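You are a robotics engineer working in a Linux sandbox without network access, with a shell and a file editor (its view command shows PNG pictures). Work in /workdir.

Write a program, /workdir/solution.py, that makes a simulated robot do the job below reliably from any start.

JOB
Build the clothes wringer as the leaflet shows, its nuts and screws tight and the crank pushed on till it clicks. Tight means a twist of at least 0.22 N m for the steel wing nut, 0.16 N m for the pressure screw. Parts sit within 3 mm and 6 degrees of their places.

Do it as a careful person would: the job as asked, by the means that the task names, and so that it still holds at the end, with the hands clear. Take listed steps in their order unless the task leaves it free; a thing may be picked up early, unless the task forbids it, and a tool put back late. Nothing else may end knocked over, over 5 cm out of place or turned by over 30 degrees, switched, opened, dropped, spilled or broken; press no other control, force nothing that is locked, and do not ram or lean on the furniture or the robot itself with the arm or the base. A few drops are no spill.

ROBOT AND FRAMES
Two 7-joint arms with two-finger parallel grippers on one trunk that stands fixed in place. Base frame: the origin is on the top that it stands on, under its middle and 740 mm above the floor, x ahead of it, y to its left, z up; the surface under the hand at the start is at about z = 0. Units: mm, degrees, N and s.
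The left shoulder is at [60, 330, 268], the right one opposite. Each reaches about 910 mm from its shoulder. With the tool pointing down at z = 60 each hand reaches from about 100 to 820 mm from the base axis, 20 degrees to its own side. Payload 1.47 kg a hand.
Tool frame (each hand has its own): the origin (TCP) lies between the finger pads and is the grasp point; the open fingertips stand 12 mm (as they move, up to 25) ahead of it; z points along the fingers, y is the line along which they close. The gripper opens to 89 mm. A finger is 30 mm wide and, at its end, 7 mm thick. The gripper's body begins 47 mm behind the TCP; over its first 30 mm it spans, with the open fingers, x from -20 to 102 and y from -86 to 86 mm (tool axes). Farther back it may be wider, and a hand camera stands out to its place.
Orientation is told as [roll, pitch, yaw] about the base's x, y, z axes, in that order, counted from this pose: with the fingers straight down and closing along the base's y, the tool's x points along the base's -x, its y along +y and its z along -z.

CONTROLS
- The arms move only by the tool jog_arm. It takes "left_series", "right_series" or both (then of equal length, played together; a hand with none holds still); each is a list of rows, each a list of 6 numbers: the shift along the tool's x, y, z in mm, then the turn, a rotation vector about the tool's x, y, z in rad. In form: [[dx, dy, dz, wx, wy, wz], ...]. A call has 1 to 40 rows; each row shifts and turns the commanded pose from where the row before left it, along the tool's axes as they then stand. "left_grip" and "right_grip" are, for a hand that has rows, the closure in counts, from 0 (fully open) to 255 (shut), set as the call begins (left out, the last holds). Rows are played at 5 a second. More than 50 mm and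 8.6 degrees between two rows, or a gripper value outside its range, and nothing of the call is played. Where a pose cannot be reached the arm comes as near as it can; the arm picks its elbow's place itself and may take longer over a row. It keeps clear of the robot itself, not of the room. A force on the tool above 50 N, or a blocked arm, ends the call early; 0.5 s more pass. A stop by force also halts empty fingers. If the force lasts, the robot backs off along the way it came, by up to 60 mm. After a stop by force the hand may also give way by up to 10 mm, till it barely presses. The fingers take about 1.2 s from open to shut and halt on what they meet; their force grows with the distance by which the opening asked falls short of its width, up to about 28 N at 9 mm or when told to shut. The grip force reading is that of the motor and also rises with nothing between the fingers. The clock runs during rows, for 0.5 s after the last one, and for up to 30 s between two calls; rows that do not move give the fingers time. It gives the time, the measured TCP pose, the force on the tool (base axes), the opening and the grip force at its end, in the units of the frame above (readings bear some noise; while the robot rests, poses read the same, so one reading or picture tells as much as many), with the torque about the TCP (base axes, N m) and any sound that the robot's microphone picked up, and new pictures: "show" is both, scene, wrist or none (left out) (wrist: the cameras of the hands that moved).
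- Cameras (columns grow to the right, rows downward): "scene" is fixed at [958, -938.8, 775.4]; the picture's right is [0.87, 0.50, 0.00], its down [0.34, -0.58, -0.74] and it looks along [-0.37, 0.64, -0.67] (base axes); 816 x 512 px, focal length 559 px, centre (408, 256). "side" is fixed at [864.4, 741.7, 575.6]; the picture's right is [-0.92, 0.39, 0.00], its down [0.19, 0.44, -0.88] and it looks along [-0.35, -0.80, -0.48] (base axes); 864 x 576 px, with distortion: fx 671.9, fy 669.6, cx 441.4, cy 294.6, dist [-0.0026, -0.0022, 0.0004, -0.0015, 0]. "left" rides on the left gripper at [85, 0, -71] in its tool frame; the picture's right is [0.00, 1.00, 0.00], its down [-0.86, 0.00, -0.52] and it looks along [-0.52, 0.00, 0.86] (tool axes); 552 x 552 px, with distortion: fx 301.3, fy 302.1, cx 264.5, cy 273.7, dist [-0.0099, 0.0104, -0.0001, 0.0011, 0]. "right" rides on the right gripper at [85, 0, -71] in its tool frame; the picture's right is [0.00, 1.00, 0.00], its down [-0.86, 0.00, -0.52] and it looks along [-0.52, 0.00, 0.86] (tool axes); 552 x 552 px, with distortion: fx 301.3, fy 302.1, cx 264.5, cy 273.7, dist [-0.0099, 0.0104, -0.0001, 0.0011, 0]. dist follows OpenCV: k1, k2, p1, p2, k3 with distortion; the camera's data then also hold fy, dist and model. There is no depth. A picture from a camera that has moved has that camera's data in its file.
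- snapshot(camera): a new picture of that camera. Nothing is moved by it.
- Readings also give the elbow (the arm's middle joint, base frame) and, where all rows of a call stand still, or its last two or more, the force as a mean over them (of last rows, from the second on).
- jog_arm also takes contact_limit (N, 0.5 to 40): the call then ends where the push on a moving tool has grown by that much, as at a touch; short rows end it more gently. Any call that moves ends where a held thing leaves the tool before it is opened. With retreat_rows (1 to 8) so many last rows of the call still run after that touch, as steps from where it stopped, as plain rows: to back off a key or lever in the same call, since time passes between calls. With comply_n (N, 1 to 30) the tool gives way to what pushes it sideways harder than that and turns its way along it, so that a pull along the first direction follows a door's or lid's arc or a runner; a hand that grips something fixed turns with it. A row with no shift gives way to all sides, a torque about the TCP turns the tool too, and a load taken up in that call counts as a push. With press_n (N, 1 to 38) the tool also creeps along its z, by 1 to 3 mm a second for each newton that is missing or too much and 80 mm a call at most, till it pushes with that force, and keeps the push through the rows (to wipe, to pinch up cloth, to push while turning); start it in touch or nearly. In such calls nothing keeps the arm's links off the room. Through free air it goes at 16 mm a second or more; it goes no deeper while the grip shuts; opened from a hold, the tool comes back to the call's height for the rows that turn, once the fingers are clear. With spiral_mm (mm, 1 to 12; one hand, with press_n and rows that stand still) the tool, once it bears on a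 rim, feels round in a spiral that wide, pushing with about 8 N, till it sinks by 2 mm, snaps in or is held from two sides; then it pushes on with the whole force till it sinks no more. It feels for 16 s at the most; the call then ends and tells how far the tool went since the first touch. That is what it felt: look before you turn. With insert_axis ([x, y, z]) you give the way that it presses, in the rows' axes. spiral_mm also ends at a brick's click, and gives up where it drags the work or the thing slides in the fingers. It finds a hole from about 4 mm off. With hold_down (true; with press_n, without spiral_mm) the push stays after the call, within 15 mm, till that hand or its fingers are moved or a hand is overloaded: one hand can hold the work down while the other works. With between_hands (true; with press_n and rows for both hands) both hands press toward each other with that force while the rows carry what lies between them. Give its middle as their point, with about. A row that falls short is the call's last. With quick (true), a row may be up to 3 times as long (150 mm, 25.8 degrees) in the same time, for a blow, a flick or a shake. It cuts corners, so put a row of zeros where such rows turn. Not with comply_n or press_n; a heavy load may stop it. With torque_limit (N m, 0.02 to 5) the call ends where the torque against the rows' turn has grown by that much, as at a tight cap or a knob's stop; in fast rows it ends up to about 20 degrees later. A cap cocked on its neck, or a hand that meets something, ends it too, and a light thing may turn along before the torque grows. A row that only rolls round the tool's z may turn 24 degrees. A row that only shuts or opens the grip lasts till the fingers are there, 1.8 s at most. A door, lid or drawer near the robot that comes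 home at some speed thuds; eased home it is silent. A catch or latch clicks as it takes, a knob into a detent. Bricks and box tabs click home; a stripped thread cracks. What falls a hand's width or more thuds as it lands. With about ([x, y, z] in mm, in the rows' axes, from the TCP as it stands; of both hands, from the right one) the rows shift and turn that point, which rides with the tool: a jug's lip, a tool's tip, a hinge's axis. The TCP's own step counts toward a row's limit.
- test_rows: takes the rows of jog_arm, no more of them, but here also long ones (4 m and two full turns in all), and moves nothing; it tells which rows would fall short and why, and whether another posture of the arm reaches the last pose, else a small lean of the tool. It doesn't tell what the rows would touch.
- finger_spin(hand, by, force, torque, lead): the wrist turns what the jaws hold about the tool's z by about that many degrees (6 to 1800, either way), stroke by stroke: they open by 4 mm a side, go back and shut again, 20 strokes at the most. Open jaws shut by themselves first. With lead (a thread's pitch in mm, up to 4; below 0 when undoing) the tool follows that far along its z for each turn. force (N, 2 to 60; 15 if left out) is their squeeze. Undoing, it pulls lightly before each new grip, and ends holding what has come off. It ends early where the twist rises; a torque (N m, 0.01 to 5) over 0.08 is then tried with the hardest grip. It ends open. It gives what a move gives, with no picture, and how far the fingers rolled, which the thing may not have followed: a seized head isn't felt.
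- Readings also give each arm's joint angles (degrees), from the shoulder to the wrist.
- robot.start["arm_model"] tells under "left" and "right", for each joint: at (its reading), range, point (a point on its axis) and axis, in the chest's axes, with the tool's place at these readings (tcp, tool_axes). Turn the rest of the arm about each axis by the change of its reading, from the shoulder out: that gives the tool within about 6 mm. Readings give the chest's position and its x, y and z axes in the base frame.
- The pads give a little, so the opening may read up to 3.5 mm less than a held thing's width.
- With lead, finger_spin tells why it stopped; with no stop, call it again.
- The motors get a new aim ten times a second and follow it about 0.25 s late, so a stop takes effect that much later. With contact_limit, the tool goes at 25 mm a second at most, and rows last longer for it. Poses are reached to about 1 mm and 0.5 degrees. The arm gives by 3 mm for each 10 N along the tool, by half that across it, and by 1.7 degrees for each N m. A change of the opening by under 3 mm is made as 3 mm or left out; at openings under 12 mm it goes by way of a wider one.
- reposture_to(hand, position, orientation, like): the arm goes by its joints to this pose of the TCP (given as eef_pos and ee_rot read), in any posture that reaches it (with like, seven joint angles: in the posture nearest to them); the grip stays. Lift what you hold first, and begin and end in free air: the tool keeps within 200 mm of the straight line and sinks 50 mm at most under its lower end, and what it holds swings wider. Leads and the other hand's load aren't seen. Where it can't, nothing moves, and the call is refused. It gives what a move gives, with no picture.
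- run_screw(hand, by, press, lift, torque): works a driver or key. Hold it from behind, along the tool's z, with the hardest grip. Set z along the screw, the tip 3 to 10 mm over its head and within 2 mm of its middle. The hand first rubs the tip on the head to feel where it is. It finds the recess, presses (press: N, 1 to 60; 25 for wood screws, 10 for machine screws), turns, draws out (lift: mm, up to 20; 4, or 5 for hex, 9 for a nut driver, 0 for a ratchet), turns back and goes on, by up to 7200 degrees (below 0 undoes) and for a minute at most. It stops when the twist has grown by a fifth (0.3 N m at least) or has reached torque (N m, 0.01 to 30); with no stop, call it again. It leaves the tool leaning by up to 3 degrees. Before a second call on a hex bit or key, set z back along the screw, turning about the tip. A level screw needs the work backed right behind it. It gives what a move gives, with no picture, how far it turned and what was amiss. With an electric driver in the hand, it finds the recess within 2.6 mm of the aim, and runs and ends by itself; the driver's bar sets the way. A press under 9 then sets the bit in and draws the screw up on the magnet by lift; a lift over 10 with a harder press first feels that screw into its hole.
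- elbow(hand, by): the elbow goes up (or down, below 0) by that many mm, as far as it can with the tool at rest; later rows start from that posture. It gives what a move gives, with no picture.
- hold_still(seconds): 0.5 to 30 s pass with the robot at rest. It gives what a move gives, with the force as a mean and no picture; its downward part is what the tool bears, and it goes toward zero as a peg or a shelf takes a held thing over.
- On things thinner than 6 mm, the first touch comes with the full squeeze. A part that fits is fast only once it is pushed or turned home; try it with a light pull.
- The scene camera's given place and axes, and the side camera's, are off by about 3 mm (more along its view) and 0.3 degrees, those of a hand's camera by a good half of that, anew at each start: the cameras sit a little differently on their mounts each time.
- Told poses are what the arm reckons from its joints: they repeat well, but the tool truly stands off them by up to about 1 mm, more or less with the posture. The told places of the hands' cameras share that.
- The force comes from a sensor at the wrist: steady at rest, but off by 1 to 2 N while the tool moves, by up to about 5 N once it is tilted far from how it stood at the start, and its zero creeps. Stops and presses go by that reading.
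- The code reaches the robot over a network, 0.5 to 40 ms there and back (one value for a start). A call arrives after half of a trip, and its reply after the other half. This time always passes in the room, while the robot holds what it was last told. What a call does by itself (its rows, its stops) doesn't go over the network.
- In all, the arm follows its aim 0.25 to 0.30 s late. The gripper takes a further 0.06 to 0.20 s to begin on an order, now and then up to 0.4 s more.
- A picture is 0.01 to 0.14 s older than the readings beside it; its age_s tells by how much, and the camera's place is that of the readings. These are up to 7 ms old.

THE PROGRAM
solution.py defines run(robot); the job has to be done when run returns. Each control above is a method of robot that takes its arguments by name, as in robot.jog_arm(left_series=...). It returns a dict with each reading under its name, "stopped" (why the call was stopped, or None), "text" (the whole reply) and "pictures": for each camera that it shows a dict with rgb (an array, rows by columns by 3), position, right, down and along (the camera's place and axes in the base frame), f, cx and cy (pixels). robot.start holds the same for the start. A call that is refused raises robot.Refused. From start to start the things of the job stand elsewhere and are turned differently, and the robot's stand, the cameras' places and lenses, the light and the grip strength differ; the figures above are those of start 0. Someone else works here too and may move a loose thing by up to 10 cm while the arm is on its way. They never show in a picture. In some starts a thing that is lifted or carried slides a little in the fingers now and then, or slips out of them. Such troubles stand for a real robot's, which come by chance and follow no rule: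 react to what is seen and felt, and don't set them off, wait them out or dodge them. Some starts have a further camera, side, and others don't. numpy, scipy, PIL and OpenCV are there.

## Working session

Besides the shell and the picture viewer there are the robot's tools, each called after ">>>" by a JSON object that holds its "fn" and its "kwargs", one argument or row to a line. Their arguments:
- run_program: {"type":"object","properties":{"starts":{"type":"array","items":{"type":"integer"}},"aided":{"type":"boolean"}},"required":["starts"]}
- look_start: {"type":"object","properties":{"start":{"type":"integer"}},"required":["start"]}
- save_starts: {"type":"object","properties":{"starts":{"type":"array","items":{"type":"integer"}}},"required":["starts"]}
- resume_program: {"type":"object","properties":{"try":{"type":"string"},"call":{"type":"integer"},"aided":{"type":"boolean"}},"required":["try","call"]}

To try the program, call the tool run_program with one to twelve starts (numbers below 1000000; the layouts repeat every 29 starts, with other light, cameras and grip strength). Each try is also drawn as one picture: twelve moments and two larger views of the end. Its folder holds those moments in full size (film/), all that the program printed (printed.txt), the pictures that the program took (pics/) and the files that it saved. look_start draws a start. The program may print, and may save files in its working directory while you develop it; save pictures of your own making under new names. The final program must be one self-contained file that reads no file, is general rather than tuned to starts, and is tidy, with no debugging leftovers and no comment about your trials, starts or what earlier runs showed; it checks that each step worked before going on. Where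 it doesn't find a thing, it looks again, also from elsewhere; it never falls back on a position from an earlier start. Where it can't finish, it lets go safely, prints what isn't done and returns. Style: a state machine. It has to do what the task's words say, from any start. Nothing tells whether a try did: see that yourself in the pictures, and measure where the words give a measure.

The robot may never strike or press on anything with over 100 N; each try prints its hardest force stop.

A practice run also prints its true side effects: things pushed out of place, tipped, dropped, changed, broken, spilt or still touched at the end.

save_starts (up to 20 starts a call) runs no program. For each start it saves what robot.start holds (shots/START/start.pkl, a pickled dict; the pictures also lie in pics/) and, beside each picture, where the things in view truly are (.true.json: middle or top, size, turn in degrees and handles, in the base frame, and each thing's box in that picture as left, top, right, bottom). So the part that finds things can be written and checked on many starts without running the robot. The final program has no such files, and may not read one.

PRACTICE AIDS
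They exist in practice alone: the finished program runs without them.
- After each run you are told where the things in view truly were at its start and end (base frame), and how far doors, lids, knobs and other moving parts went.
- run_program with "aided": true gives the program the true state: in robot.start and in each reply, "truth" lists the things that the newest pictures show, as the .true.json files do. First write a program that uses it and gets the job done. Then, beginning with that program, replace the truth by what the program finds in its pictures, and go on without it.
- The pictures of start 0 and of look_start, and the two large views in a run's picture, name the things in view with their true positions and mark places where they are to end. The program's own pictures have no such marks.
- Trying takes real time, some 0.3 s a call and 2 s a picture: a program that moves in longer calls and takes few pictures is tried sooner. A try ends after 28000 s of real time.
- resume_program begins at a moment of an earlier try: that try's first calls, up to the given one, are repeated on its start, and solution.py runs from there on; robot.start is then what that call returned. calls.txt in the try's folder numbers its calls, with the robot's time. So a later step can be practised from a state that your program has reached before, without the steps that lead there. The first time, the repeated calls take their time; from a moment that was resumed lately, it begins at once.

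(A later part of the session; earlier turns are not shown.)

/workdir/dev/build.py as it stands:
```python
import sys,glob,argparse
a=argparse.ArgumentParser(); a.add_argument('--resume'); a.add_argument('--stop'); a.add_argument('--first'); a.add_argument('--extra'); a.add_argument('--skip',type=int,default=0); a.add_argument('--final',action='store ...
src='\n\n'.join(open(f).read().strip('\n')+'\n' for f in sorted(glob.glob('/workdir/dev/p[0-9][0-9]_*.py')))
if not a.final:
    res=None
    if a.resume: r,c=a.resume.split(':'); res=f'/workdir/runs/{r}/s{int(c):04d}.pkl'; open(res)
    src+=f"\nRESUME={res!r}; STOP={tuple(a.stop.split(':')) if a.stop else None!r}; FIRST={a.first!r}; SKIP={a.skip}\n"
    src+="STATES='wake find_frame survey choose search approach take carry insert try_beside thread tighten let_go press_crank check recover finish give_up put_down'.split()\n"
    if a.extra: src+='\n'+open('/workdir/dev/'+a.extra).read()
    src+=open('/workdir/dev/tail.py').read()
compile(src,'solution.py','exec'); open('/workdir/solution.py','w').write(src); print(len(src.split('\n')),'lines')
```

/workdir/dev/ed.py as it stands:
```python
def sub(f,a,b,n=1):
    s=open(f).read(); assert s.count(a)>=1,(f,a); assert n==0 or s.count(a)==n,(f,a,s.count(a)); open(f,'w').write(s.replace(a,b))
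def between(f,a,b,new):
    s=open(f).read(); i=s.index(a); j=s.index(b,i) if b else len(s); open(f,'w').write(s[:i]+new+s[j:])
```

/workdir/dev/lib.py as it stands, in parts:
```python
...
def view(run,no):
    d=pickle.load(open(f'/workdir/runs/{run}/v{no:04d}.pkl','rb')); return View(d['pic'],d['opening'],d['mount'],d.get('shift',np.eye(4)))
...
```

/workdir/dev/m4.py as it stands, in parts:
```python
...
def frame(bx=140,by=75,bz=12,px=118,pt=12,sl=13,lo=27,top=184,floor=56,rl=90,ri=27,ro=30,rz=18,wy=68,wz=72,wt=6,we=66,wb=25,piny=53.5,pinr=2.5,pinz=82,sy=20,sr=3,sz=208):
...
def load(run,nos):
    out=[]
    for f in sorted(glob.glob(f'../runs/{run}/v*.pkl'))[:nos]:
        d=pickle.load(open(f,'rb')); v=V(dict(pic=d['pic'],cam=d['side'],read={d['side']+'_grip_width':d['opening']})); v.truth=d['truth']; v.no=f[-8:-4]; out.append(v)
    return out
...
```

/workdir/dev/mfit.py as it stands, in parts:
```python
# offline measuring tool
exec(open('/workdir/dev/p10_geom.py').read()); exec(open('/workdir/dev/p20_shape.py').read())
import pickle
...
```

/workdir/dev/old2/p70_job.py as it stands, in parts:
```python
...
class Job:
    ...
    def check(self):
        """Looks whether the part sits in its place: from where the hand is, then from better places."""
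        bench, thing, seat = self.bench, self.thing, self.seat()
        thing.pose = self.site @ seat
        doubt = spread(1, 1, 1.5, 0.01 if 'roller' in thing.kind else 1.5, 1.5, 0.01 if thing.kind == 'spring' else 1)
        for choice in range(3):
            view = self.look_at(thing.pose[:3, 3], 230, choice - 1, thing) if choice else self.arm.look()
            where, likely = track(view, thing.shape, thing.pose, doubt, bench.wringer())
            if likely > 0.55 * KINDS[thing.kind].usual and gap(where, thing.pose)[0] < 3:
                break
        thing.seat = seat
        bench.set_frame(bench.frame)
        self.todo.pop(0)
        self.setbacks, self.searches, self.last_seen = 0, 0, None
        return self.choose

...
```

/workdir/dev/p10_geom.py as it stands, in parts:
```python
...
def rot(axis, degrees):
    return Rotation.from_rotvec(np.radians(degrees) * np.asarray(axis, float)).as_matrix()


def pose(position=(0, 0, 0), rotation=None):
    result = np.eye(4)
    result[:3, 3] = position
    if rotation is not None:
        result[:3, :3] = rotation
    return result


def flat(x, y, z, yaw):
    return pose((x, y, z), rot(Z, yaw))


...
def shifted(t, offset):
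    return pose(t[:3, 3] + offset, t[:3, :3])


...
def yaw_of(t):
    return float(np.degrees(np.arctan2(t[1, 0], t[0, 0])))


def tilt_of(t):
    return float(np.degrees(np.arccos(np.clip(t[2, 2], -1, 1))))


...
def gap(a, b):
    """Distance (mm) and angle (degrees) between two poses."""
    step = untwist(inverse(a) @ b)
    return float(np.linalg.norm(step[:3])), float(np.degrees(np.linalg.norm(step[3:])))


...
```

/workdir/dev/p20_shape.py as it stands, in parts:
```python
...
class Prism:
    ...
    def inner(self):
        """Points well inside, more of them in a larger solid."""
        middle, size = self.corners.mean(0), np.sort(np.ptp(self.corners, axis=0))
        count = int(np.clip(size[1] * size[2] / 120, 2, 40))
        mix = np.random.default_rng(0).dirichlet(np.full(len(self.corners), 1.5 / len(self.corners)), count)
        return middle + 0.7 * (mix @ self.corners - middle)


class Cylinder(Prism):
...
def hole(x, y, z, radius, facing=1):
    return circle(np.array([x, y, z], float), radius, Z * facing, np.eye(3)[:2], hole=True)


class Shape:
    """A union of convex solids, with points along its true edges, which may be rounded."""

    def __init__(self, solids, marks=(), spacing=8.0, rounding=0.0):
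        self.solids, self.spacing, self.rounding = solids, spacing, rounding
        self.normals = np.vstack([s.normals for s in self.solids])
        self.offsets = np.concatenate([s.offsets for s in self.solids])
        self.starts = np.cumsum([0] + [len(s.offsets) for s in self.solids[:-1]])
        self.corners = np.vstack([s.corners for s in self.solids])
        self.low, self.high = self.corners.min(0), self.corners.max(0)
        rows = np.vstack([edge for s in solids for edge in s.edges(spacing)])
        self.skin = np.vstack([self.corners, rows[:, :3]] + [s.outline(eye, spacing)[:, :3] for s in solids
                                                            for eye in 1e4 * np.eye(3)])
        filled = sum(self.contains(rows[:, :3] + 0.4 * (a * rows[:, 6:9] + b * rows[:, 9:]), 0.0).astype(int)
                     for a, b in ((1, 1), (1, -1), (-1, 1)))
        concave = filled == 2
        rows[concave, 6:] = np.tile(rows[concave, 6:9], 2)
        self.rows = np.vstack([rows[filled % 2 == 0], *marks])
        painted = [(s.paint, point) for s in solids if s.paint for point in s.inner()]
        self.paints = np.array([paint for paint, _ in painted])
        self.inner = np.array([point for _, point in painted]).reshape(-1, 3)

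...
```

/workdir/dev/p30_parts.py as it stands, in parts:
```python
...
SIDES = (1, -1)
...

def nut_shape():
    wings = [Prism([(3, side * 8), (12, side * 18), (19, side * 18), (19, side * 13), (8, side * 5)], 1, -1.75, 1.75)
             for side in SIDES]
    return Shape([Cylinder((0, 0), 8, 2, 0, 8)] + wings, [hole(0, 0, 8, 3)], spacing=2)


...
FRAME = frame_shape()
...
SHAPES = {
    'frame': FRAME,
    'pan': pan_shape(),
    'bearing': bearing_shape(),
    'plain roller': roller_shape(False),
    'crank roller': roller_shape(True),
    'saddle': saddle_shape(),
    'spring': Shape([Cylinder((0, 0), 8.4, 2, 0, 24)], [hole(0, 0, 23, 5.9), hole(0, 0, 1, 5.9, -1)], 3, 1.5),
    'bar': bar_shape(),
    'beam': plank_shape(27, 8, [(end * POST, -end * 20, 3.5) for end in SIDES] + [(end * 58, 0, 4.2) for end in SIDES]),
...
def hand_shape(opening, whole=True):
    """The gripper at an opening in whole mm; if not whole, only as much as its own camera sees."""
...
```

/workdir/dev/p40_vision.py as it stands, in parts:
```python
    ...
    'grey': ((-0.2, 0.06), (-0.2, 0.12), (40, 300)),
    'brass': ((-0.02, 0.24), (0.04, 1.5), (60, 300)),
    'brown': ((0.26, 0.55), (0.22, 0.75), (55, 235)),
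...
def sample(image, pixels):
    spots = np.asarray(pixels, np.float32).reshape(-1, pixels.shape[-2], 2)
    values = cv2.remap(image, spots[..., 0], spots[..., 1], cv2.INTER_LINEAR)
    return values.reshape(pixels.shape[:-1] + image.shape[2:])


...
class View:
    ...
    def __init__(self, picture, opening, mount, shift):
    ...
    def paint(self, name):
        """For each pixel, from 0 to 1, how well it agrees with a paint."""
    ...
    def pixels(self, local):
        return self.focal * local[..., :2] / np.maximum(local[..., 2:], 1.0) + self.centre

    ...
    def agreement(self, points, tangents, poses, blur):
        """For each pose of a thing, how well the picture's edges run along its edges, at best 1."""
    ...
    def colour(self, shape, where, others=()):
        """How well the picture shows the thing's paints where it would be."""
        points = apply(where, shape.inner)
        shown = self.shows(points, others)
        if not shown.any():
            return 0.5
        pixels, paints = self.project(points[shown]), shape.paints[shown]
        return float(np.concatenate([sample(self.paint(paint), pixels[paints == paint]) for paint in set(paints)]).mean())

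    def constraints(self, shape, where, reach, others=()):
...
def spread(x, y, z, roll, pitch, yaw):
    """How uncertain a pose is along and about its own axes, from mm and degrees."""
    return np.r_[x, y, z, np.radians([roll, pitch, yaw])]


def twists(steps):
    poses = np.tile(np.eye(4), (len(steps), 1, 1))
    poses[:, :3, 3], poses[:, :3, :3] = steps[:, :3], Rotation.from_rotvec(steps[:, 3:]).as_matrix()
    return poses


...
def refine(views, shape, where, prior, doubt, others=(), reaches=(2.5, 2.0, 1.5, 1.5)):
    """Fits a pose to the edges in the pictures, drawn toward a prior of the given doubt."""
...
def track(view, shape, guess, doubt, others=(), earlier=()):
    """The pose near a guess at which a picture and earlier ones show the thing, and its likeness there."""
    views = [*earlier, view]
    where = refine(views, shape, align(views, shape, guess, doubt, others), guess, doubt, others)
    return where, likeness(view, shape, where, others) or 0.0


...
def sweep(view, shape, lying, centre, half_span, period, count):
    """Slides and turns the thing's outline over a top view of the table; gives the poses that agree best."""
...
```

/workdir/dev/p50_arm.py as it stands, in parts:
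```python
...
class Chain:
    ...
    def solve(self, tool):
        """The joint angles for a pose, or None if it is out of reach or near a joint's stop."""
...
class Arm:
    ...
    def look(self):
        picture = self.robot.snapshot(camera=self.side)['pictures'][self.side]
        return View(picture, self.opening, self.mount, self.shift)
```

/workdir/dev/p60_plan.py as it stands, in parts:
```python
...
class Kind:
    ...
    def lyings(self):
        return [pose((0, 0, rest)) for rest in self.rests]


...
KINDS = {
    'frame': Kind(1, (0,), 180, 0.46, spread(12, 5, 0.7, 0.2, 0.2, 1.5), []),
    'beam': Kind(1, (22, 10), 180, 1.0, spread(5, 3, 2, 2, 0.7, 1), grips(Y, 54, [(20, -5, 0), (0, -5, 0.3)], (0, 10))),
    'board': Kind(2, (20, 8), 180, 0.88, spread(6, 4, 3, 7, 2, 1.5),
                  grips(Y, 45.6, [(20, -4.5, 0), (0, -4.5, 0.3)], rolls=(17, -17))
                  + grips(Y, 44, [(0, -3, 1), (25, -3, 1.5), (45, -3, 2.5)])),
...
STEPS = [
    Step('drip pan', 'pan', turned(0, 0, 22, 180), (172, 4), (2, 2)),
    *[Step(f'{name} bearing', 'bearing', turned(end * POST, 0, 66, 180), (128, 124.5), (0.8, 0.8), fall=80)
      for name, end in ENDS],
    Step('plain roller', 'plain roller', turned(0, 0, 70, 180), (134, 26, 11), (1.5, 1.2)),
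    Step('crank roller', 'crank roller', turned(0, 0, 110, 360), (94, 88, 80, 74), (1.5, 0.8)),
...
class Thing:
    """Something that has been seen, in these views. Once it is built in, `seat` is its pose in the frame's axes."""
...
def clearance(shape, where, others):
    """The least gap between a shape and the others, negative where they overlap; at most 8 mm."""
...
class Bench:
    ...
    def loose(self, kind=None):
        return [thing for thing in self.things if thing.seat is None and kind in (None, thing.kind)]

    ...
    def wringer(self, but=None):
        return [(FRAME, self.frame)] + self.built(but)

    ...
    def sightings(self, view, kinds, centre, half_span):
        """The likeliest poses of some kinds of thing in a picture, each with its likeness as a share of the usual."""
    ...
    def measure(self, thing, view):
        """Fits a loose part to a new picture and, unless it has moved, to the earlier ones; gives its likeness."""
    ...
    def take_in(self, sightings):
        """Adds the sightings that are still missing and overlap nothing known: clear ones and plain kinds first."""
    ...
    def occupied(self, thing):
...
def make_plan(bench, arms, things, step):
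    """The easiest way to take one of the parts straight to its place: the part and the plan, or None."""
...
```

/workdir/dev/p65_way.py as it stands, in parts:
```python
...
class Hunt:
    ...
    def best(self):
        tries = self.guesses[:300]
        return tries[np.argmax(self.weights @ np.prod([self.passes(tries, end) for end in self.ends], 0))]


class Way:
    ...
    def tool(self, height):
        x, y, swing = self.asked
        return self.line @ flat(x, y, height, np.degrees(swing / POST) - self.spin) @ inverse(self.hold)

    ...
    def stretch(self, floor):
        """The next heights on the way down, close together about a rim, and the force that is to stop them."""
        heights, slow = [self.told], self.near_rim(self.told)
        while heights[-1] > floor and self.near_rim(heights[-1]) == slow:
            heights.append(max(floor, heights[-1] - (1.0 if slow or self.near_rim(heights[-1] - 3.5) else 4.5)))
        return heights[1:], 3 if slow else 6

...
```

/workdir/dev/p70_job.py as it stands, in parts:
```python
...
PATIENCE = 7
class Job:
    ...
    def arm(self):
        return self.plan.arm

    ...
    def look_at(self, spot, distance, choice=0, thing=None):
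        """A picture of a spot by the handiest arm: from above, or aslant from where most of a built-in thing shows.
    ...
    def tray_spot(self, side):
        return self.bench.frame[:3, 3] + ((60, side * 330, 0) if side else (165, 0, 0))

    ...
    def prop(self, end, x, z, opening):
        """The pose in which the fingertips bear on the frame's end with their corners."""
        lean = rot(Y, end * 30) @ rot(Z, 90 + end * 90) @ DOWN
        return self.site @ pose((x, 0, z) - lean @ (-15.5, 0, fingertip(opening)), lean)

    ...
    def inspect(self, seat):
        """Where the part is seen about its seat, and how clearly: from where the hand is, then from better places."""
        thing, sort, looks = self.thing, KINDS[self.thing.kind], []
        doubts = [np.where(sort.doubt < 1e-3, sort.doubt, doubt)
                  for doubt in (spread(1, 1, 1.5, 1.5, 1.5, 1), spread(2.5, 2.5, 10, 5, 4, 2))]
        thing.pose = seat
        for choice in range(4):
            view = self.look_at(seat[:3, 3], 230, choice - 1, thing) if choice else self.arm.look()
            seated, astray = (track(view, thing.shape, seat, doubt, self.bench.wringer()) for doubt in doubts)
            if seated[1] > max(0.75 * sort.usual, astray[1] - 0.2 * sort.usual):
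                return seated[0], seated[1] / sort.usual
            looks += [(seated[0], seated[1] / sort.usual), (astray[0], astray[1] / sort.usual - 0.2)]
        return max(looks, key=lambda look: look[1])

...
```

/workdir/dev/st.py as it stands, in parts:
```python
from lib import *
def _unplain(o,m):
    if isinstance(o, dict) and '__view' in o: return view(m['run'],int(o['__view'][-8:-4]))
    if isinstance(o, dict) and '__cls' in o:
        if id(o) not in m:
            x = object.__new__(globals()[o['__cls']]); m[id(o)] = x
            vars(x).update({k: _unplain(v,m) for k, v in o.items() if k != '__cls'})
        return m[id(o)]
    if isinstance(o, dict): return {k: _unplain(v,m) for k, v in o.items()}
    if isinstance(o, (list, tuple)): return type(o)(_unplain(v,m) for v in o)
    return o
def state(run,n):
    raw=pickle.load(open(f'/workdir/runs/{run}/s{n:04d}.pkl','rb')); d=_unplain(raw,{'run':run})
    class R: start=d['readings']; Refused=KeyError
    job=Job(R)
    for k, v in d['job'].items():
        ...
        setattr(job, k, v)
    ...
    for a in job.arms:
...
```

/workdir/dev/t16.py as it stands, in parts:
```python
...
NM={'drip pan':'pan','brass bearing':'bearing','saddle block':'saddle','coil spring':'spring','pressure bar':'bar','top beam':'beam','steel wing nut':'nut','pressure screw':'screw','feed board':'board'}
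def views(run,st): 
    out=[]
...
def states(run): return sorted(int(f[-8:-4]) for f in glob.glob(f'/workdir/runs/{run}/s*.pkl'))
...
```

View /workdir/pics/m.png

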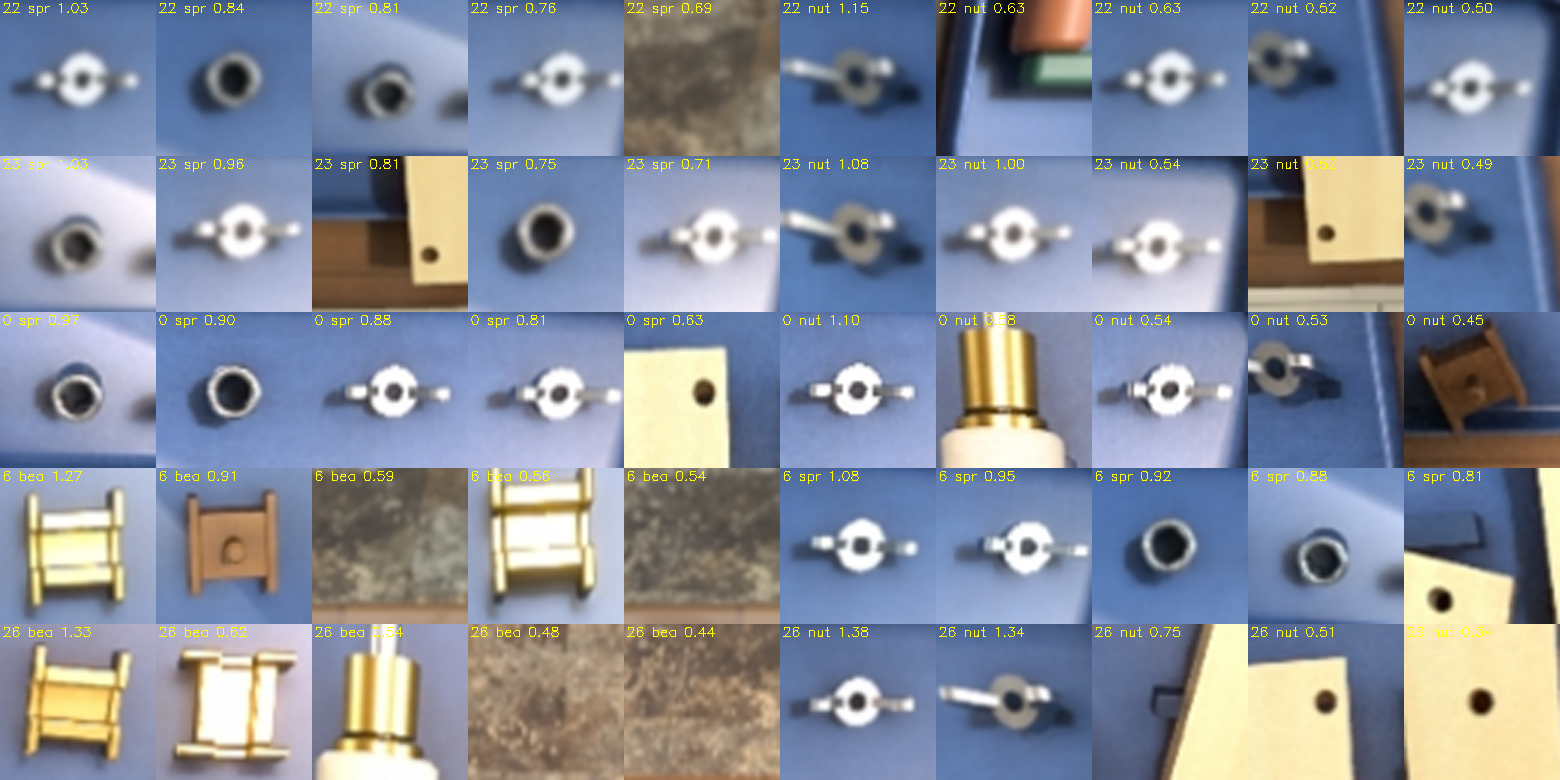

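```bash
cd /workdir/dev; python - <<'E'
from ed import *
sub('p40_vision.py',"    'brass':","    'steel': ((-0.18, 0.14), (-0.25, 0.25), (50, 300)),\n    'dark': ((-2.0, 2.0), (-2.0, 2.0), (0, 85)),\n    'brass':")
sub('p20_shape.py',"def __init__(self, solids, marks=(), spacing=8.0, rounding=0.0):","def __init__(self, solids, marks=(), spacing=8.0, rounding=0.0, spots=()):")
sub('p20_shape.py',"for point in s.inner()]\n","for point in s.inner()] + list(spots)\n")
sub('p20_shape.py',"class Shape:\n",'''def ring_of(paint, radius, z):
    return [(paint, rot(Z, angle) @ (radius, 0, z)) for angle in range(30, 360, 60)]


class Shape:
''')
sub('p20_shape.py','''"""A union of convex solids, with points along its true edges, which may be rounded."""''','''"""A union of convex solids, with points along its true edges, which may be rounded, and spots of paint."""''')
sub('p30_parts.py',"[hole(0, 0, 8, 3)], spacing=2)","[hole(0, 0, 8, 3)], 2, spots=ring_of('steel', 5.5, 8))")
sub('p30_parts.py',"    'spring': Shape([Cylinder((0, 0), 8.4, 2, 0, 24)], [hole(0, 0, 23, 5.9), hole(0, 0, 1, 5.9, -1)], 3, 1.5),\n","    'spring': spring_shape(),\n")
sub('p30_parts.py',"def nut_shape():",'''def spring_shape():
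    return Shape([Cylinder((0, 0), 8.4, 2, 0, 24)], [hole(0, 0, 23, 5.9), hole(0, 0, 1, 5.9, -1)], 3, 1.5,
                 ring_of('dark', 3.3, 22.5) + ring_of('steel', 7.2, 23))


def nut_shape():''')
E
cat > t18.py <<'E'
from t16 import *
for s,k,side,i in (('22','nut',0,7),('0','nut',0,7),('6','bearing',-1,8),('26','bearing',-1,8),('22','bearing',-1,8),('23','spring',0,7)):
    run='012_start'+s; vs=views(run,'survey'); j=state(run,min(n for n in states(run) if n>=vs[-1][0])); b=j.bench; b.things=[]
    no,d=vs[i]; v=view(run,no); sort=KINDS[k]; sh=SHAPES[k]
    print(s,k,[(t['centre'],t['yaw'],t.get('tilt')) for t in d['truth'] if NM.get(t['name'])==k])
    for sc,g in sweep(v,sh,sort.lyings[0],j.tray_spot(side)[:2],220,sort.period,6):
        w,l=track(v,sh,g,sort.doubt,b.wringer()); w2,l2=track(v,sh,flat(*w[:2,3],g[2,3],yaw_of(w)),sort.doubt,b.wringer())
        print('  %.2f'%sc,g[:2,3].round(),round(yaw_of(g)),'->',w[:3,3].round(1),round(yaw_of(w)),'%.2f col %.2f again %.2f'%(l/sort.usual,v.colour(sh,w),l2/sort.usual))
E
python t18.py
```

```text
22 nut [([659.0, -315.0, 14.0], 90.0, 0)]
  0.47 [ 660. -256.] 90 -> [ 661.1 -256.1    3.9] 97 0.57 col 1.00 again 0.42
  0.47 [ 660. -315.] 90 -> [ 663.2 -318.8    4.3] 99 0.50 col 1.00 again 0.47
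  0.41 [ 660. -256.] 54 -> [ 654.1 -255.8    4. ] 67 0.30 col 1.00 again 0.31
  0.40 [ 660. -256.] 0 -> [ 660.  -255.1    4.1] -2 0.63 col 1.00 again 0.62
  0.40 [ 660. -256.] 117 -> [ 665.6 -255.9    4. ] 112 0.36 col 0.96 again 0.39
  0.40 [ 660. -315.] 0 -> [ 660.3 -314.9    4. ] 2 0.55 col 1.00 again 0.51
0 nut [([661.0, -281.0, 14.0], 88.0, 0)]
  0.52 [ 664. -221.] 90 -> [ 663.4 -220.9    3.9] 89 1.10 col 1.00 again 1.10
  0.50 [ 661. -281.] 90 -> [ 664.7 -285.     4.4] 99 0.52 col 1.00 again 0.40
  0.43 [ 664. -221.] 63 -> [ 658.1 -222.3    4.1] 68 0.30 col 1.00 again 0.31
  0.42 [ 664. -221.] 117 -> [ 668.6 -222.5    4. ] 108 0.34 col 0.99 again 0.35
  0.42 [ 661. -281.] 0 -> [ 661.6 -280.9    4.1] 4 0.54 col 1.00 again 0.53
  0.42 [ 661. -281.] 45 -> [ 661.6 -280.8    4.1] 49 0.51 col 1.00 again 0.52
6 bearing [([638.0, -569.0, 14.0], 93.0, 0), ([563.0, -572.0, 14.0], 93.0, 0)]
  0.37 [ 564. -571.] 99 -> [ 564.9 -571.7   13.6] 93 1.27 col 0.99 again 1.27
  0.37 [ 634. -568.] 90 -> [ 633.9 -568.2   13.7] 94 0.56 col 0.91 again 1.01
  0.21 [ 321. -664.] 90 -> [ 319.8 -665.8   14.2] 90 -0.15 col 0.94 again -0.17
  0.21 [ 312. -667.] 99 -> [ 313.5 -670.1   13.9] 103 0.02 col 0.99 again 0.06
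  0.20 [ 484. -575.] 90 -> [ 484.4 -575.7   13.4] 93 0.91 col 0.63 again 0.91
  0.20 [ 413. -644.] 9 -> [ 412.3 -644.1   14. ] 4 0.32 col 1.00 again 0.32
26 bearing [([622.0, -576.0, 14.0], -2.0, 0), ([563.0, -568.0, 14.0], 85.0, 0)]
  0.47 [ 563. -565.] 81 -> [ 563.2 -565.9   13.6] 85 1.33 col 1.00 again 1.33
  0.37 [ 621. -569.] 171 -> [ 622.1 -572.6   13.9] 179 0.62 col 0.96 again 0.97
  0.22 [ 365. -622.] 171 -> [ 364.4 -621.3   14. ] 170 0.26 col 1.00 again 0.27
  0.22 [ 631. -505.] 171 -> [ 632.4 -505.    14. ] 175 0.54 col 0.70 again 0.55
  0.21 [ 592. -665.] 171 -> [ 593.1 -657.    13.5] 175 0.21 col 0.98 again 0.16
  0.18 [ 597. -671.] 90 -> [ 597.  -664.3   13.7] 80 0.31 col 1.00 again 0.30
22 bearing [([642.0, -557.0, 14.0], 89.0, 0), ([578.0, -544.0, 14.0], -69.0, 0)]
  0.37 [ 638. -555.] 90 -> [ 637.3 -557.2   13.7] 90 0.67 col 0.90 again 0.67
  0.32 [ 578. -544.] 108 -> [ 577.6 -544.6   13.9] 111 0.95 col 0.99 again 1.09
  0.21 [ 309. -657.] 108 -> [ 310.9 -656.1   13.7] 108 0.03 col 0.95 again 0.03
  0.21 [ 553. -488.] 90 -> [ 553.1 -489.5   14. ] 90 0.29 col 1.00 again 0.29
  0.20 [ 567. -488.] 90 -> [ 567.  -489.6   14. ] 89 0.28 col 1.00 again 0.28
  0.20 [ 575. -488.] 90 -> [ 574.6 -489.7   14. ] 90 0.28 col 1.00 again 0.28
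23 spring [([611.0, -159.0, 16.0], 89.0, 0), ([671.0, -160.0, 16.0], 89.0, 0)]
  0.58 [ 613. -158.] 0 -> [ 612.7 -158.2    4. ] 0 0.95 col 0.84 again 0.95
  0.56 [ 670. -209.] 0 -> [ 669.1 -208.5    3.7] 0 0.72 col 0.50 again 0.67
  0.55 [ 672. -158.] 0 -> [ 670.7 -158.8    4.3] 0 0.75 col 1.00 again 0.75
  0.38 [ 616. -357.] 0 -> [ 616.6 -356.3    3.8] 0 0.38 col 0.86 again 0.37
  0.35 [ 669. -268.] 0 -> [ 670.2 -267.8    3.9] 0 0.53 col 0.50 again 0.57
  0.30 [499. -17.] 0 -> [499.  -16.9   4. ] 0 0.00 col 0.50 again 0.00
```

```bash
cd /workdir/dev; python - <<'E'
from ed import *
between('p40_vision.py',"    parents, random = np.zeros((1, 6))","def refine(",'''    found, random = [], np.random.default_rng(0)
    for stages in (((2.5, 1.0, 700), (2.5, 0.4, 300), (1.0, 0.2, 300), (1.0, 0.08, 200)),
                   ((1.0, 1.2, 2500), (1.0, 0.3, 700), (1.0, 0.1, 300))):
        parents = np.zeros((1, 6))
        for blur, scale, count in stages:
            steps = np.vstack([parents, parents[random.integers(len(parents), size=count)]
                               + random.normal(size=(count, 6)) * scale])
            poses = where @ twists(steps * doubt)
            scores = np.mean([agreement(poses, blur) for agreement in sights], 0) - 0.006 * np.sum(steps ** 2, 1)
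            parents = steps[np.argsort(-scores)[:16]]
        found.append((scores.max(), poses[scores.argmax()]))
    return max(found, key=lambda best: best[0])[1]


''')
E
time python t18.py | awk '/^[0-9]/{n=0} n++<4'
```

```text
22 nut [([659.0, -315.0, 14.0], 90.0, 0)]
  0.47 [ 660. -256.] 90 -> [ 660.1 -255.4    4.1] 90 0.84 col 1.00 again 0.83
  0.47 [ 660. -315.] 90 -> [ 660.1 -315.4    4.1] 91 0.79 col 1.00 again 0.79
  0.41 [ 660. -256.] 54 -> [ 660.  -255.1    4.1] 60 0.63 col 1.00 again 0.65
0 nut [([661.0, -281.0, 14.0], 88.0, 0)]
  0.52 [ 664. -221.] 90 -> [ 663.4 -220.9    3.8] 89 1.10 col 1.00 again 1.10
  0.50 [ 661. -281.] 90 -> [ 661.6 -280.9    4.1] 89 0.89 col 1.00 again 0.89
  0.43 [ 664. -221.] 63 -> [ 663.4 -220.8    4. ] 63 0.77 col 1.00 again 0.84
6 bearing [([638.0, -569.0, 14.0], 93.0, 0), ([563.0, -572.0, 14.0], 93.0, 0)]
  0.37 [ 564. -571.] 99 -> [ 564.9 -571.8   13.6] 93 1.27 col 0.99 again 1.27
  0.37 [ 634. -568.] 90 -> [ 638.9 -567.4   13.8] 94 0.98 col 0.98 again 1.00
  0.21 [ 321. -664.] 90 -> [ 320.  -666.3   14.2] 91 -0.17 col 0.95 again -0.01
26 bearing [([622.0, -576.0, 14.0], -2.0, 0), ([563.0, -568.0, 14.0], 85.0, 0)]
  0.47 [ 563. -565.] 81 -> [ 563.3 -566.    13.7] 85 1.34 col 1.00 again 1.34
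  0.37 [ 621. -569.] 171 -> [ 622.1 -573.7   14.2] 178 0.91 col 0.92 again 0.98
  0.22 [ 365. -622.] 171 -> [ 364.8 -620.5   14. ] 168 0.27 col 1.00 again 0.26
22 bearing [([642.0, -557.0, 14.0], 89.0, 0), ([578.0, -544.0, 14.0], -69.0, 0)]
  0.37 [ 638. -555.] 90 -> [ 642.2 -557.2   14. ] 89 0.76 col 0.96 again 0.82
  0.32 [ 578. -544.] 108 -> [ 579.8 -543.7   13.9] 111 1.05 col 0.98 again 1.04
  0.21 [ 309. -657.] 108 -> [ 310.6 -655.7   13.7] 107 0.05 col 0.95 again 0.07
23 spring [([611.0, -159.0, 16.0], 89.0, 0), ([671.0, -160.0, 16.0], 89.0, 0)]
  0.58 [ 613. -158.] 0 -> [ 612.7 -158.2    4. ] 0 0.95 col 0.84 again 0.95
  0.56 [ 670. -209.] 0 -> [ 669.2 -208.2    3.8] 0 0.71 col 0.50 again 0.71
  0.55 [ 672. -158.] 0 -> [ 670.7 -158.8    4.3] 0 0.75 col 1.00 again 0.75
real	0m5.241s
user	0m5.424s
sys	0m0.171s
```

```bash
cd /workdir/dev; python - <<'E'
from ed import *
sub('p40_vision.py',"        return float(np.concatenate([sample(self.paint(paint), pixels[paints == paint]) for paint in set(paints)]).mean())\n","        shares = [sample(self.paint(paint), pixels[paints == paint]).mean() for paint in set(paints)]\n        return float(np.prod(shares) ** (1 / len(shares)))\n")
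sub('p30_parts.py',"    return Shape([Cylinder((0, 0), 8, 2, 0, 8)] + wings, [hole(0, 0, 8, 3)], 2, spots=ring_of('steel', 5.5, 8))","    spots = [('steel', (side * x, 0, x + 2)) for side in SIDES for x in (10, 12, 14, 16)]\n    return Shape([Cylinder((0, 0), 8, 2, 0, 8)] + wings, [hole(0, 0, 8, 3)], 2, spots=spots + ring_of('steel', 5.5, 8))")
E
(python t16.py 0 1 5 6 7 8 > /tmp/a.txt 2>&1 &) ; time python t16.py 10 14 15 22 23 26; sleep 6; cat /tmp/a.txt
```

```text
10 missing [] beam 1.04/2 board 1.08/2 bar 0.92/2 pan 1.00/0 crank 0.96/-1 screw 1.00/1 screw 1.21/59 nut 1.11/59 spring 0.83/1 spring 0.86/2 board 0.86/2 crank r 0.87/12 plain r 1.01/1 saddle 1.16/2 saddle 1.10/2 bearing 1.01/2 bearing 1.31/0 nut 1.11/0 | false {}
14 missing [] beam 1.02/1 board 1.09/1/t20 bar 0.87/1 pan 0.93/2 crank 1.00/-1 screw 1.25/58 nut 1.30/57 spring 0.92/2 spring 0.89/2 board 0.94/2 crank r 1.02/15 plain r 1.18/1 saddle 1.30/3 saddle 1.18/3 bearing 1.09/3 bearing 0.99/2 screw 1.29/2 nut 1.14/1 | false {'saddle': 0.58, 'bearing': 0.51, 'nut': 0.6}
15 missing [] beam 1.07/1 board 1.10/1 bar 0.81/1 pan 0.97/2 crank 0.96/-1 screw 1.07/59 nut 1.11/59 spring 0.91/1 spring 0.91/2 board 0.87/1 crank r 0.98/14 plain r 1.10/1 saddle 1.10/2 saddle 1.17/2 bearing 1.29/1 bearing 0.91/1 screw 1.19/1 nut 1.21/1 | false {'board': 0.71, 'bearing': 0.63}
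22 missing [] beam 1.08/1 board 1.09/1 bar 0.81/1 pan 0.90/0 crank 0.92/-1 screw 1.07/60 nut 0.84/60 spring 0.84/1 spring 0.87/1 board 1.01/1/t8 crank r 0.89/13 plain r 1.00/1 saddle 1.03/0 saddle 1.20/1 bearing 0.76/0 bearing 1.05/2 screw 1.10/1 nut 1.14/1 | false {'spring': 0.58}
23 missing [] beam 1.07/1 board 1.12/1 bar 0.85/1 pan 1.00/2 crank 1.02/-1 screw 0.97/0 screw 1.40/59 nut 1.01/60 spring 0.94/2 spring 0.75/1 board 0.81/1/t5 crank r 0.89/12 plain r 0.99/1 saddle 1.12/1 saddle 1.22/1 bearing 0.95/3 bearing 1.10/3 nut 1.08/3 | false {}
26 missing [] beam 1.08/3 board 1.10/2 bar 0.96/3 pan 1.09/3 crank 0.96/-1 screw 1.38/62 nut 1.38/62 spring 0.98/2 spring 0.80/2 board 0.95/2 crank r 1.03/14 plain r 1.19/2 saddle 1.20/2 saddle 1.24/2 bearing 1.34/2 bearing 0.91/2 screw 1.16/3 nut 1.34/3 | false {'nut': 0.55}
0 missing [] beam 1.10/1 board 1.08/1 bar 0.86/1 pan 1.12/3 crank 1.01/-1 screw 1.29/60 screw 1.10/1 nut 1.10/60 nut 0.89/1 spring 0.90/1 spring 0.97/0 board 0.99/2 crank r 0.98/12 plain r 1.12/2 saddle 1.45/1 saddle 1.36/1 bearing 1.33/2 bearing 1.06/2 | false {'spring': 0.53, 'bearing': 0.59}
1 missing [] beam 1.08/1 board 1.07/4/t9 bar 0.82/1 pan 1.13/3 crank 0.99/-1 screw 1.69/60 screw 1.12/1 nut 1.27/60 nut 1.11/1 spring 1.03/1 spring 0.94/1 board 0.98/1 crank r 1.02/12 plain r 1.16/1 saddle 1.29/1 saddle 1.48/1 bearing 1.08/1 bearing 1.47/2 | false {}
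5 missing [] beam 1.05/1 board 1.07/2/t16 bar 0.83/2 pan 0.99/1 crank 0.94/-1 screw 1.27/59 nut 1.28/59 spring 1.04/1 spring 0.83/1 board 0.93/2 crank r 0.98/15 plain r 1.11/1 saddle 1.12/3 saddle 1.55/2 bearing 1.22/2 bearing 0.99/2 screw 1.26/2 nut 1.24/1 | false {'spring': 0.65, 'board': 0.58}
6 missing [] beam 1.09/1 board 1.17/1/t13 bar 1.08/1 pan 0.99/2 crank 1.05/-1 screw 1.55/61 nut 1.18/62 nut 0.97/2 spring 0.92/2 spring 0.80/3 board 0.89/2 crank r 0.99/12 plain r 1.11/2 saddle 1.16/1 saddle 1.34/1 bearing 1.27/2 bearing 0.98/2 screw 1.04/1 | false {'bearing': 0.57}
7 missing [] beam 1.08/1 board 1.07/1 bar 0.98/1 pan 1.02/3 crank 0.95/-1 screw 1.34/61 screw 0.98/3 nut 0.95/1 nut 1.24/61 spring 0.99/2 spring 0.88/2 board 0.89/1 crank r 0.85/13 plain r 1.11/1 saddle 1.26/1 saddle 1.18/0 bearing 0.90/2 bearing 0.93/1 | false {'saddle': 0.67}
8 missing [] beam 1.06/1 board 1.07/1 bar 0.82/0 pan 1.05/3 crank 1.07/-1 screw 1.48/60 nut 1.15/60 spring 0.92/2 spring 0.96/4 board 0.96/2 crank r 0.92/12 plain r 1.12/1 saddle 1.24/1 saddle 1.31/2 bearing 1.21/3 bearing 0.99/1 screw 1.11/1 nut 1.12/2 | false {'nut': 0.64}
real	1m53.274s
user	1m50.219s
sys	0m0.764s
```

```bash
cd /workdir/dev; cat > t19.py <<'E'
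from t16 import *
run='012_start7'
for no,d in views(run,'search')[:7]:
    j=state(run,max(n for n in states(run) if n<no)); b=j.bench; b.doubted=[]; v=view(run,no)
    c=v.pose[:3,3]+v.pose[:3,2]*(-v.pose[2,3]/v.pose[2,2])
    sg=sorted(b.sightings(v,['spring'],c[:2],220),key=lambda x:-x[0])
    print(no,[(round(l,2),t.pose[:2,3].round().tolist(),b.occupied(t)) for l,t in sg[:3]],[t['centre'] for t in d['truth'] or [] if 'spring' in t['name'] and t['centre'][2]<50])
run='012_start14'; vs=views(run,'survey'); j=state(run,min(n for n in states(run) if n>=vs[-1][0])); b=j.bench; b.things=[]; b.doubted=[]; sg=[]
for (no,d),side in zip([vs[3],vs[8]],(1,-1)): sg+=b.sightings(view(run,no),['board','beam','bar','pan'],j.tray_spot(side)[:2],220)
b.take_in(sg)
for no,d in views(run,'approach')[:8]:
    v=view(run,no); t=min(b.loose('board'),key=lambda t:np.linalg.norm(t.pose[:3,3]-v.tool[:3,3]))
    l=b.measure(t,v); print(no,round(l,2),len(t.views),t.pose[:3,3],round(tilt_of(t.pose),1),[(x['centre'],x['tilt']) for x in d['truth'] or [] if 'board' in x['name']])
E
python t19.py
```

```text
227 [(0.85, [611.0, -130.0], False), (0.57, [663.0, -155.0], True), (0.48, [629.0, -291.0], False)] [[612.0, -131.0, 16.0]]
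229 [(0.74, [611.0, -130.0], False), (np.float64(0.51), [487.0, -326.0], False), (0.4, [661.0, -154.0], True)] [[612.0, -131.0, 16.0]]
231 [(0.34, [619.0, -317.0], False), (np.float64(0.0), [334.0, -635.0], False), (np.float64(0.0), [425.0, -323.0], False)] [[612.0, -131.0, 16.0]]
236 [(0.41, [635.0, 192.0], True), (0.35, [606.0, 297.0], False), (0.32, [413.0, 193.0], True)] [[612.0, -131.0, 16.0]]
239 [(0.52, [466.0, -361.0], False), (0.39, [468.0, -327.0], False)] [[612.0, -131.0, 16.0]]
241 [(0.85, [612.0, -131.0], False), (0.57, [625.0, -352.0], False), (0.55, [606.0, -97.0], False)] [[612.0, -131.0, 16.0]]
243 [(0.63, [613.0, -129.0], False), (0.57, [623.0, -353.0], False), (0.37, [622.0, -290.0], False)] [[612.0, -131.0, 16.0]]
29 0.97 2 [469.56 249.03  20.85] 21.8 [([548.0, -655.0, 22.0], 2), ([470.0, 250.0, 20.0], 21)]
31 0.88 3 [469.6  249.2   21.05] 21.7 [([548.0, -655.0, 22.0], 2), ([470.0, 250.0, 20.0], 21)]
38 0.93 3 [469.71 249.25  20.83] 21.6 [([548.0, -655.0, 22.0], 2), ([470.0, 250.0, 20.0], 21)]
40 0.92 3 [470.16 249.17  21.19] 22.2 [([548.0, -655.0, 22.0], 2), ([470.0, 250.0, 20.0], 21)]
```

```bash
cd /workdir/dev; cat > t20.py <<'E'
from t16 import *
def fit(v,b,kind,seat,others):
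    sort=KINDS[kind]
    doubts = [np.where(sort.doubt < 1e-3, sort.doubt, doubt) for doubt in (spread(1, 1, 1.5, 1.5, 1.5, 1), spread(2.5, 2.5, 10, 5, 4, 2))]
    r=[track(v,SHAPES[kind],seat,d,others) for d in doubts]
    return '%.2f|%.2f(%.0f,%.0f)'%(r[0][1]/sort.usual,r[1][1]/sort.usual,*gap(r[1][0],seat))
for s in sys.argv[1:]:
    run='012_start'+s
    for no,d in views(run,'check'):
        j=state(run,max(n for n in states(run) if n<no and pickle.load(open(f'/workdir/runs/{run}/s{n:04d}.pkl','rb'))['state']=='check')); b=j.bench; v=view(run,no)
        seat=j.site@j.seat(); o=b.wringer(); k=j.thing.kind
        out=f'{s} {no} {d["state"][1]}: '+fit(v,b,k,seat,o)
        nxt={'bearing':('saddle',70.3),'saddle':('spring',1.7)}.get(k)
        if nxt: out+='   absent '+nxt[0]+' '+fit(v,b,nxt[0],shifted(seat,Z*nxt[1]),o+[(SHAPES[k],seat)])
        if k in('bearing','saddle','spring'): out+='   seat 9 low '+fit(v,b,k,shifted(seat,-Z*9),o)
        print(out)
E
(python t20.py 0 7 22 14 > /tmp/a.txt 2>&1 &) ; python t20.py 1 23 15 10; sleep 2; cat /tmp/a.txt
```

```text
1 48 drip pan: 1.01|0.96(7,3)
1 69 right bearing: 0.90|1.08(3,5)   absent saddle 0.41|0.09(35,9)   seat 9 low 0.00|0.89(4,5)
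1 88 left bearing: 0.00|0.00(0,4)   absent saddle 0.00|0.00(13,2)   seat 9 low 0.00|0.00(8,4)
1 90 left bearing: 1.28|1.26(2,3)   absent saddle 0.10|0.25(8,4)   seat 9 low 1.31|1.27(7,3)
1 116 plain roller: 0.98|1.00(2,0)
1 138 crank roller: 1.11|1.08(1,0)
1 157 right saddle: 0.94|0.92(5,3)   absent spring 0.07|0.06(0,0)   seat 9 low 0.00|0.90(14,3)
1 177 left saddle: 0.00|1.00(9,2)   absent spring 0.00|0.00(0,0)   seat 9 low 0.00|0.00(5,2)
1 179 left saddle: 1.62|1.63(1,3)   absent spring 0.22|0.44(18,4)   seat 9 low 1.52|1.62(9,3)
1 198 right spring: 1.04|1.05(1,0)   seat 9 low 0.00|0.00(0,0)
1 217 left spring: 0.00|0.00(0,0)   seat 9 low 0.00|0.00(0,0)
1 219 left spring: 0.74|0.98(4,9)   seat 9 low 0.66|0.96(7,9)
1 221 left spring: 0.62|0.73(4,6)   seat 9 low 0.28|0.71(8,6)
1 243 pressure bar: 1.08|1.07(2,1)
1 271 top beam: 0.95|0.95(1,0)
23 159 top beam: 0.83|0.83(2,0)
15 144 top beam: 0.88|0.88(1,1)
15 263 right pressure screw: 1.44|1.50(4,3)
10 67 top beam: 0.88|0.88(2,1)
10 136 right wing nut: 1.38|1.49(3,3)
10 206 left wing nut: 1.42|1.43(5,4)
```

```bash
cd /workdir/dev; cat /tmp/a.txt; python - <<'E'
from ed import *
between('p70_job.py',"        distance, angle = gap(thing.pose, self.site @ seat)\n","        thing.seat = seat",'''        astray = np.any(np.greater(gap(thing.pose, self.site @ seat), (5, 12)))
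        if thing.kind == 'crank' and not self.clicked:
            self.setbacks += 1
            return self.press_crank if self.setbacks < PATIENCE else self.finish
        if astray and thing.kind != 'crank' and not self.step.twist and make_plan(self.bench, self.arms, [thing], self.step):
            self.setbacks += 1
            return self.choose
''')
E
python build.py; for s in 5 10; do python fake.py $s 2>&1 | tail -1 & done; wait; grep -E "Setback|Trace|Not done" /tmp/fake_start{5,10}/log.txt | cut -c1-170
```

```text
0 49 drip pan: 1.09|0.92(1,2)
0 80 right bearing: 1.13|0.00(5,4)   absent saddle 0.21|0.15(36,3)   seat 9 low 0.00|0.00(7,5)
0 99 left bearing: 0.00|0.00(3,5)   absent saddle 0.00|0.00(3,1)   seat 9 low 0.00|0.00(12,6)
0 101 left bearing: 1.26|1.23(6,2)   absent saddle 0.10|0.30(21,3)   seat 9 low 1.27|1.21(3,2)
0 103 left bearing: 1.18|1.20(3,4)   absent saddle 0.17|0.19(1,6)   seat 9 low 1.11|1.20(5,3)
0 129 plain roller: 0.84|0.87(2,0)
0 151 crank roller: 1.07|1.07(2,0)
0 170 right saddle: 0.80|0.82(1,3)   absent spring -0.15|-0.12(0,0)   seat 9 low 0.00|0.61(20,5)
0 172 right saddle: 1.77|1.81(1,2)   absent spring 0.29|0.41(7,5)   seat 9 low 1.66|1.82(9,2)
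0 221 left saddle: 0.00|1.18(5,4)   absent spring 0.00|0.00(0,0)   seat 9 low 0.00|0.00(4,2)
0 225 left saddle: 1.64|1.63(1,3)   absent spring 0.18|0.33(13,5)   seat 9 low 1.64|1.63(9,3)
0 251 right spring: 1.44|1.43(1,2)   seat 9 low 0.00|0.00(0,0)
0 270 left spring: 0.00|0.00(0,0)   seat 9 low 0.00|0.00(0,0)
0 272 left spring: 0.85|1.02(9,5)   seat 9 low 0.97|1.11(3,10)
0 310 pressure bar: 0.80|0.81(3,2)
7 47 right bearing: 0.00|0.31(22,5)   absent saddle 0.77|-0.03(30,7)   seat 9 low 0.00|0.35(17,5)
7 49 right bearing: 1.18|1.11(5,3)   absent saddle 0.19|0.39(6,6)   seat 9 low 1.08|1.18(8,4)
7 71 left bearing: 0.00|0.00(1,4)   absent saddle 0.00|0.07(10,1)   seat 9 low 0.00|0.00(8,3)
7 73 left bearing: 1.09|1.09(5,3)   absent saddle 0.11|0.61(61,6)   seat 9 low 1.09|1.12(4,3)
7 101 plain roller: 0.82|0.84(2,0)
7 123 crank roller: 0.98|0.97(2,0)
7 144 right saddle: 0.53|0.76(2,2)   absent spring -0.09|-0.09(2,1)   seat 9 low 0.00|0.00(1,2)
7 146 right saddle: 1.66|1.66(2,2)   absent spring 0.21|0.44(11,3)   seat 9 low 1.46|1.66(11,2)
7 184 left saddle: 1.05|1.02(3,1)   absent spring 0.15|0.26(7,3)   seat 9 low 0.84|0.98(12,6)
7 216 right spring: 1.38|1.40(4,1)   seat 9 low 0.00|0.00(0,0)
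22 46 near feed board: 0.87|0.87(2,0)
22 88 far feed board: 0.74|0.74(1,1)
2003 lines
END ('finish', None) calls 456 t 759.4000000000283 real 35
END ('finish', None) calls 477 t 786.7000000000323 real 35
```

```bash
cd /workdir/dev; python - <<'E'
from ed import *
sub('p70_job.py','''        """Where the part is seen about its seat, and how clearly: from where the hand is, then from better places."""''','''        """Where the part is seen about its seat, and how clearly; if need be, it is looked at from three sides."""''')
sub('p70_job.py','''        for choice in range(4):
            view = self.look_at(seat[:3, 3], 230, choice - 1, thing) if choice else self.arm.look()
''','''        for choice in range(3):
            view = self.look_at(seat[:3, 3], 230, choice, thing)
''')
sub('p70_job.py',"max(0.75 * sort.usual, astray[1] - 0.2 * sort.usual)","max(0.7 * sort.usual, astray[1] - 0.3 * sort.usual)")
sub('p70_job.py',"astray[1] / sort.usual - 0.2)]","astray[1] / sort.usual - 0.3)]")
E
cat > t21.py <<'E'
from st import *
import sys
from t6 import *
E
python - <<'E'
from st import *
j=state('012_start5',134 if 0 else max(int(f[-8:-4]) for f in glob.glob('/workdir/runs/012_start5/s*.pkl')))
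b=j.bench; j.site=b.frame; b.things=[]
for s in STEPS[:-1]:
    g=s.goals[0]
    if s.kind=='board': g=flat(0,np.sign(g[1,3])*53,78,0)
    for yaw in ((0,45,90,135) if s.twist else (0,)): b.things.append(Thing(s.kind,b.frame@g@flat(0,0,0,yaw),g))
for name,t,o in (('R far',j.prop(-1,-152,104,30),30),('R',j.prop(-1,-130.5,104,30),30),('L',j.prop(1,168,110,0),0)):
    print(name,[(k.kind,round(c,1)) for k in b.things if (c:=clearance(hand_shape(o),t,[(k.shape,k.pose)]))<8], round(clearance(hand_shape(o),t,[(FRAME,b.frame)]),1))
for fx,fy,yaw in ((466,-228,81),(466,-228,98),(441,-224,81),(472,-199,88),(441,-11,98),(441,-11,81)):
    j.site=flat(fx,fy,0,yaw); print(fx,fy,yaw,[ (round(a.chain.stretch(t),2),a.chain.solve(t) is not None) for a,t in ((j.right,j.prop(-1,-152,104,30)),(j.left,j.prop(1,165,110,0)),(j.left,shifted(j.prop(1,185,110,0),Z*60)))])
E
```

```text
R far [] 8.0
R [('crank roller', 3.4), ('saddle', 5.9)] 0.5
L [('crank roller', 3.8)] 8.0
466 -228 81 [(0.54, True), (0.71, True), (0.72, True)]
466 -228 98 [(0.66, True), (0.58, True), (0.59, True)]
441 -224 81 [(0.5, True), (0.67, True), (0.68, True)]
472 -199 88 [(0.58, True), (0.64, True), (0.65, True)]
441 -11 98 [(0.56, True), (0.43, True), (0.46, True)]
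441 -11 81 [(0.43, True), (0.57, True), (0.6, True)]
```

```bash
cd /workdir/dev; echo "T_MAX = 2000" > x4.py; python build.py --extra x4.py; python fake.py 14 | tail -1; grep -E "Setback|Trace|Not done" /tmp/fake_start14/log.txt | cut -c1-170
```

```text
2005 lines
END ('finish', None) calls 466 t 809.0000000000374 real 36
```

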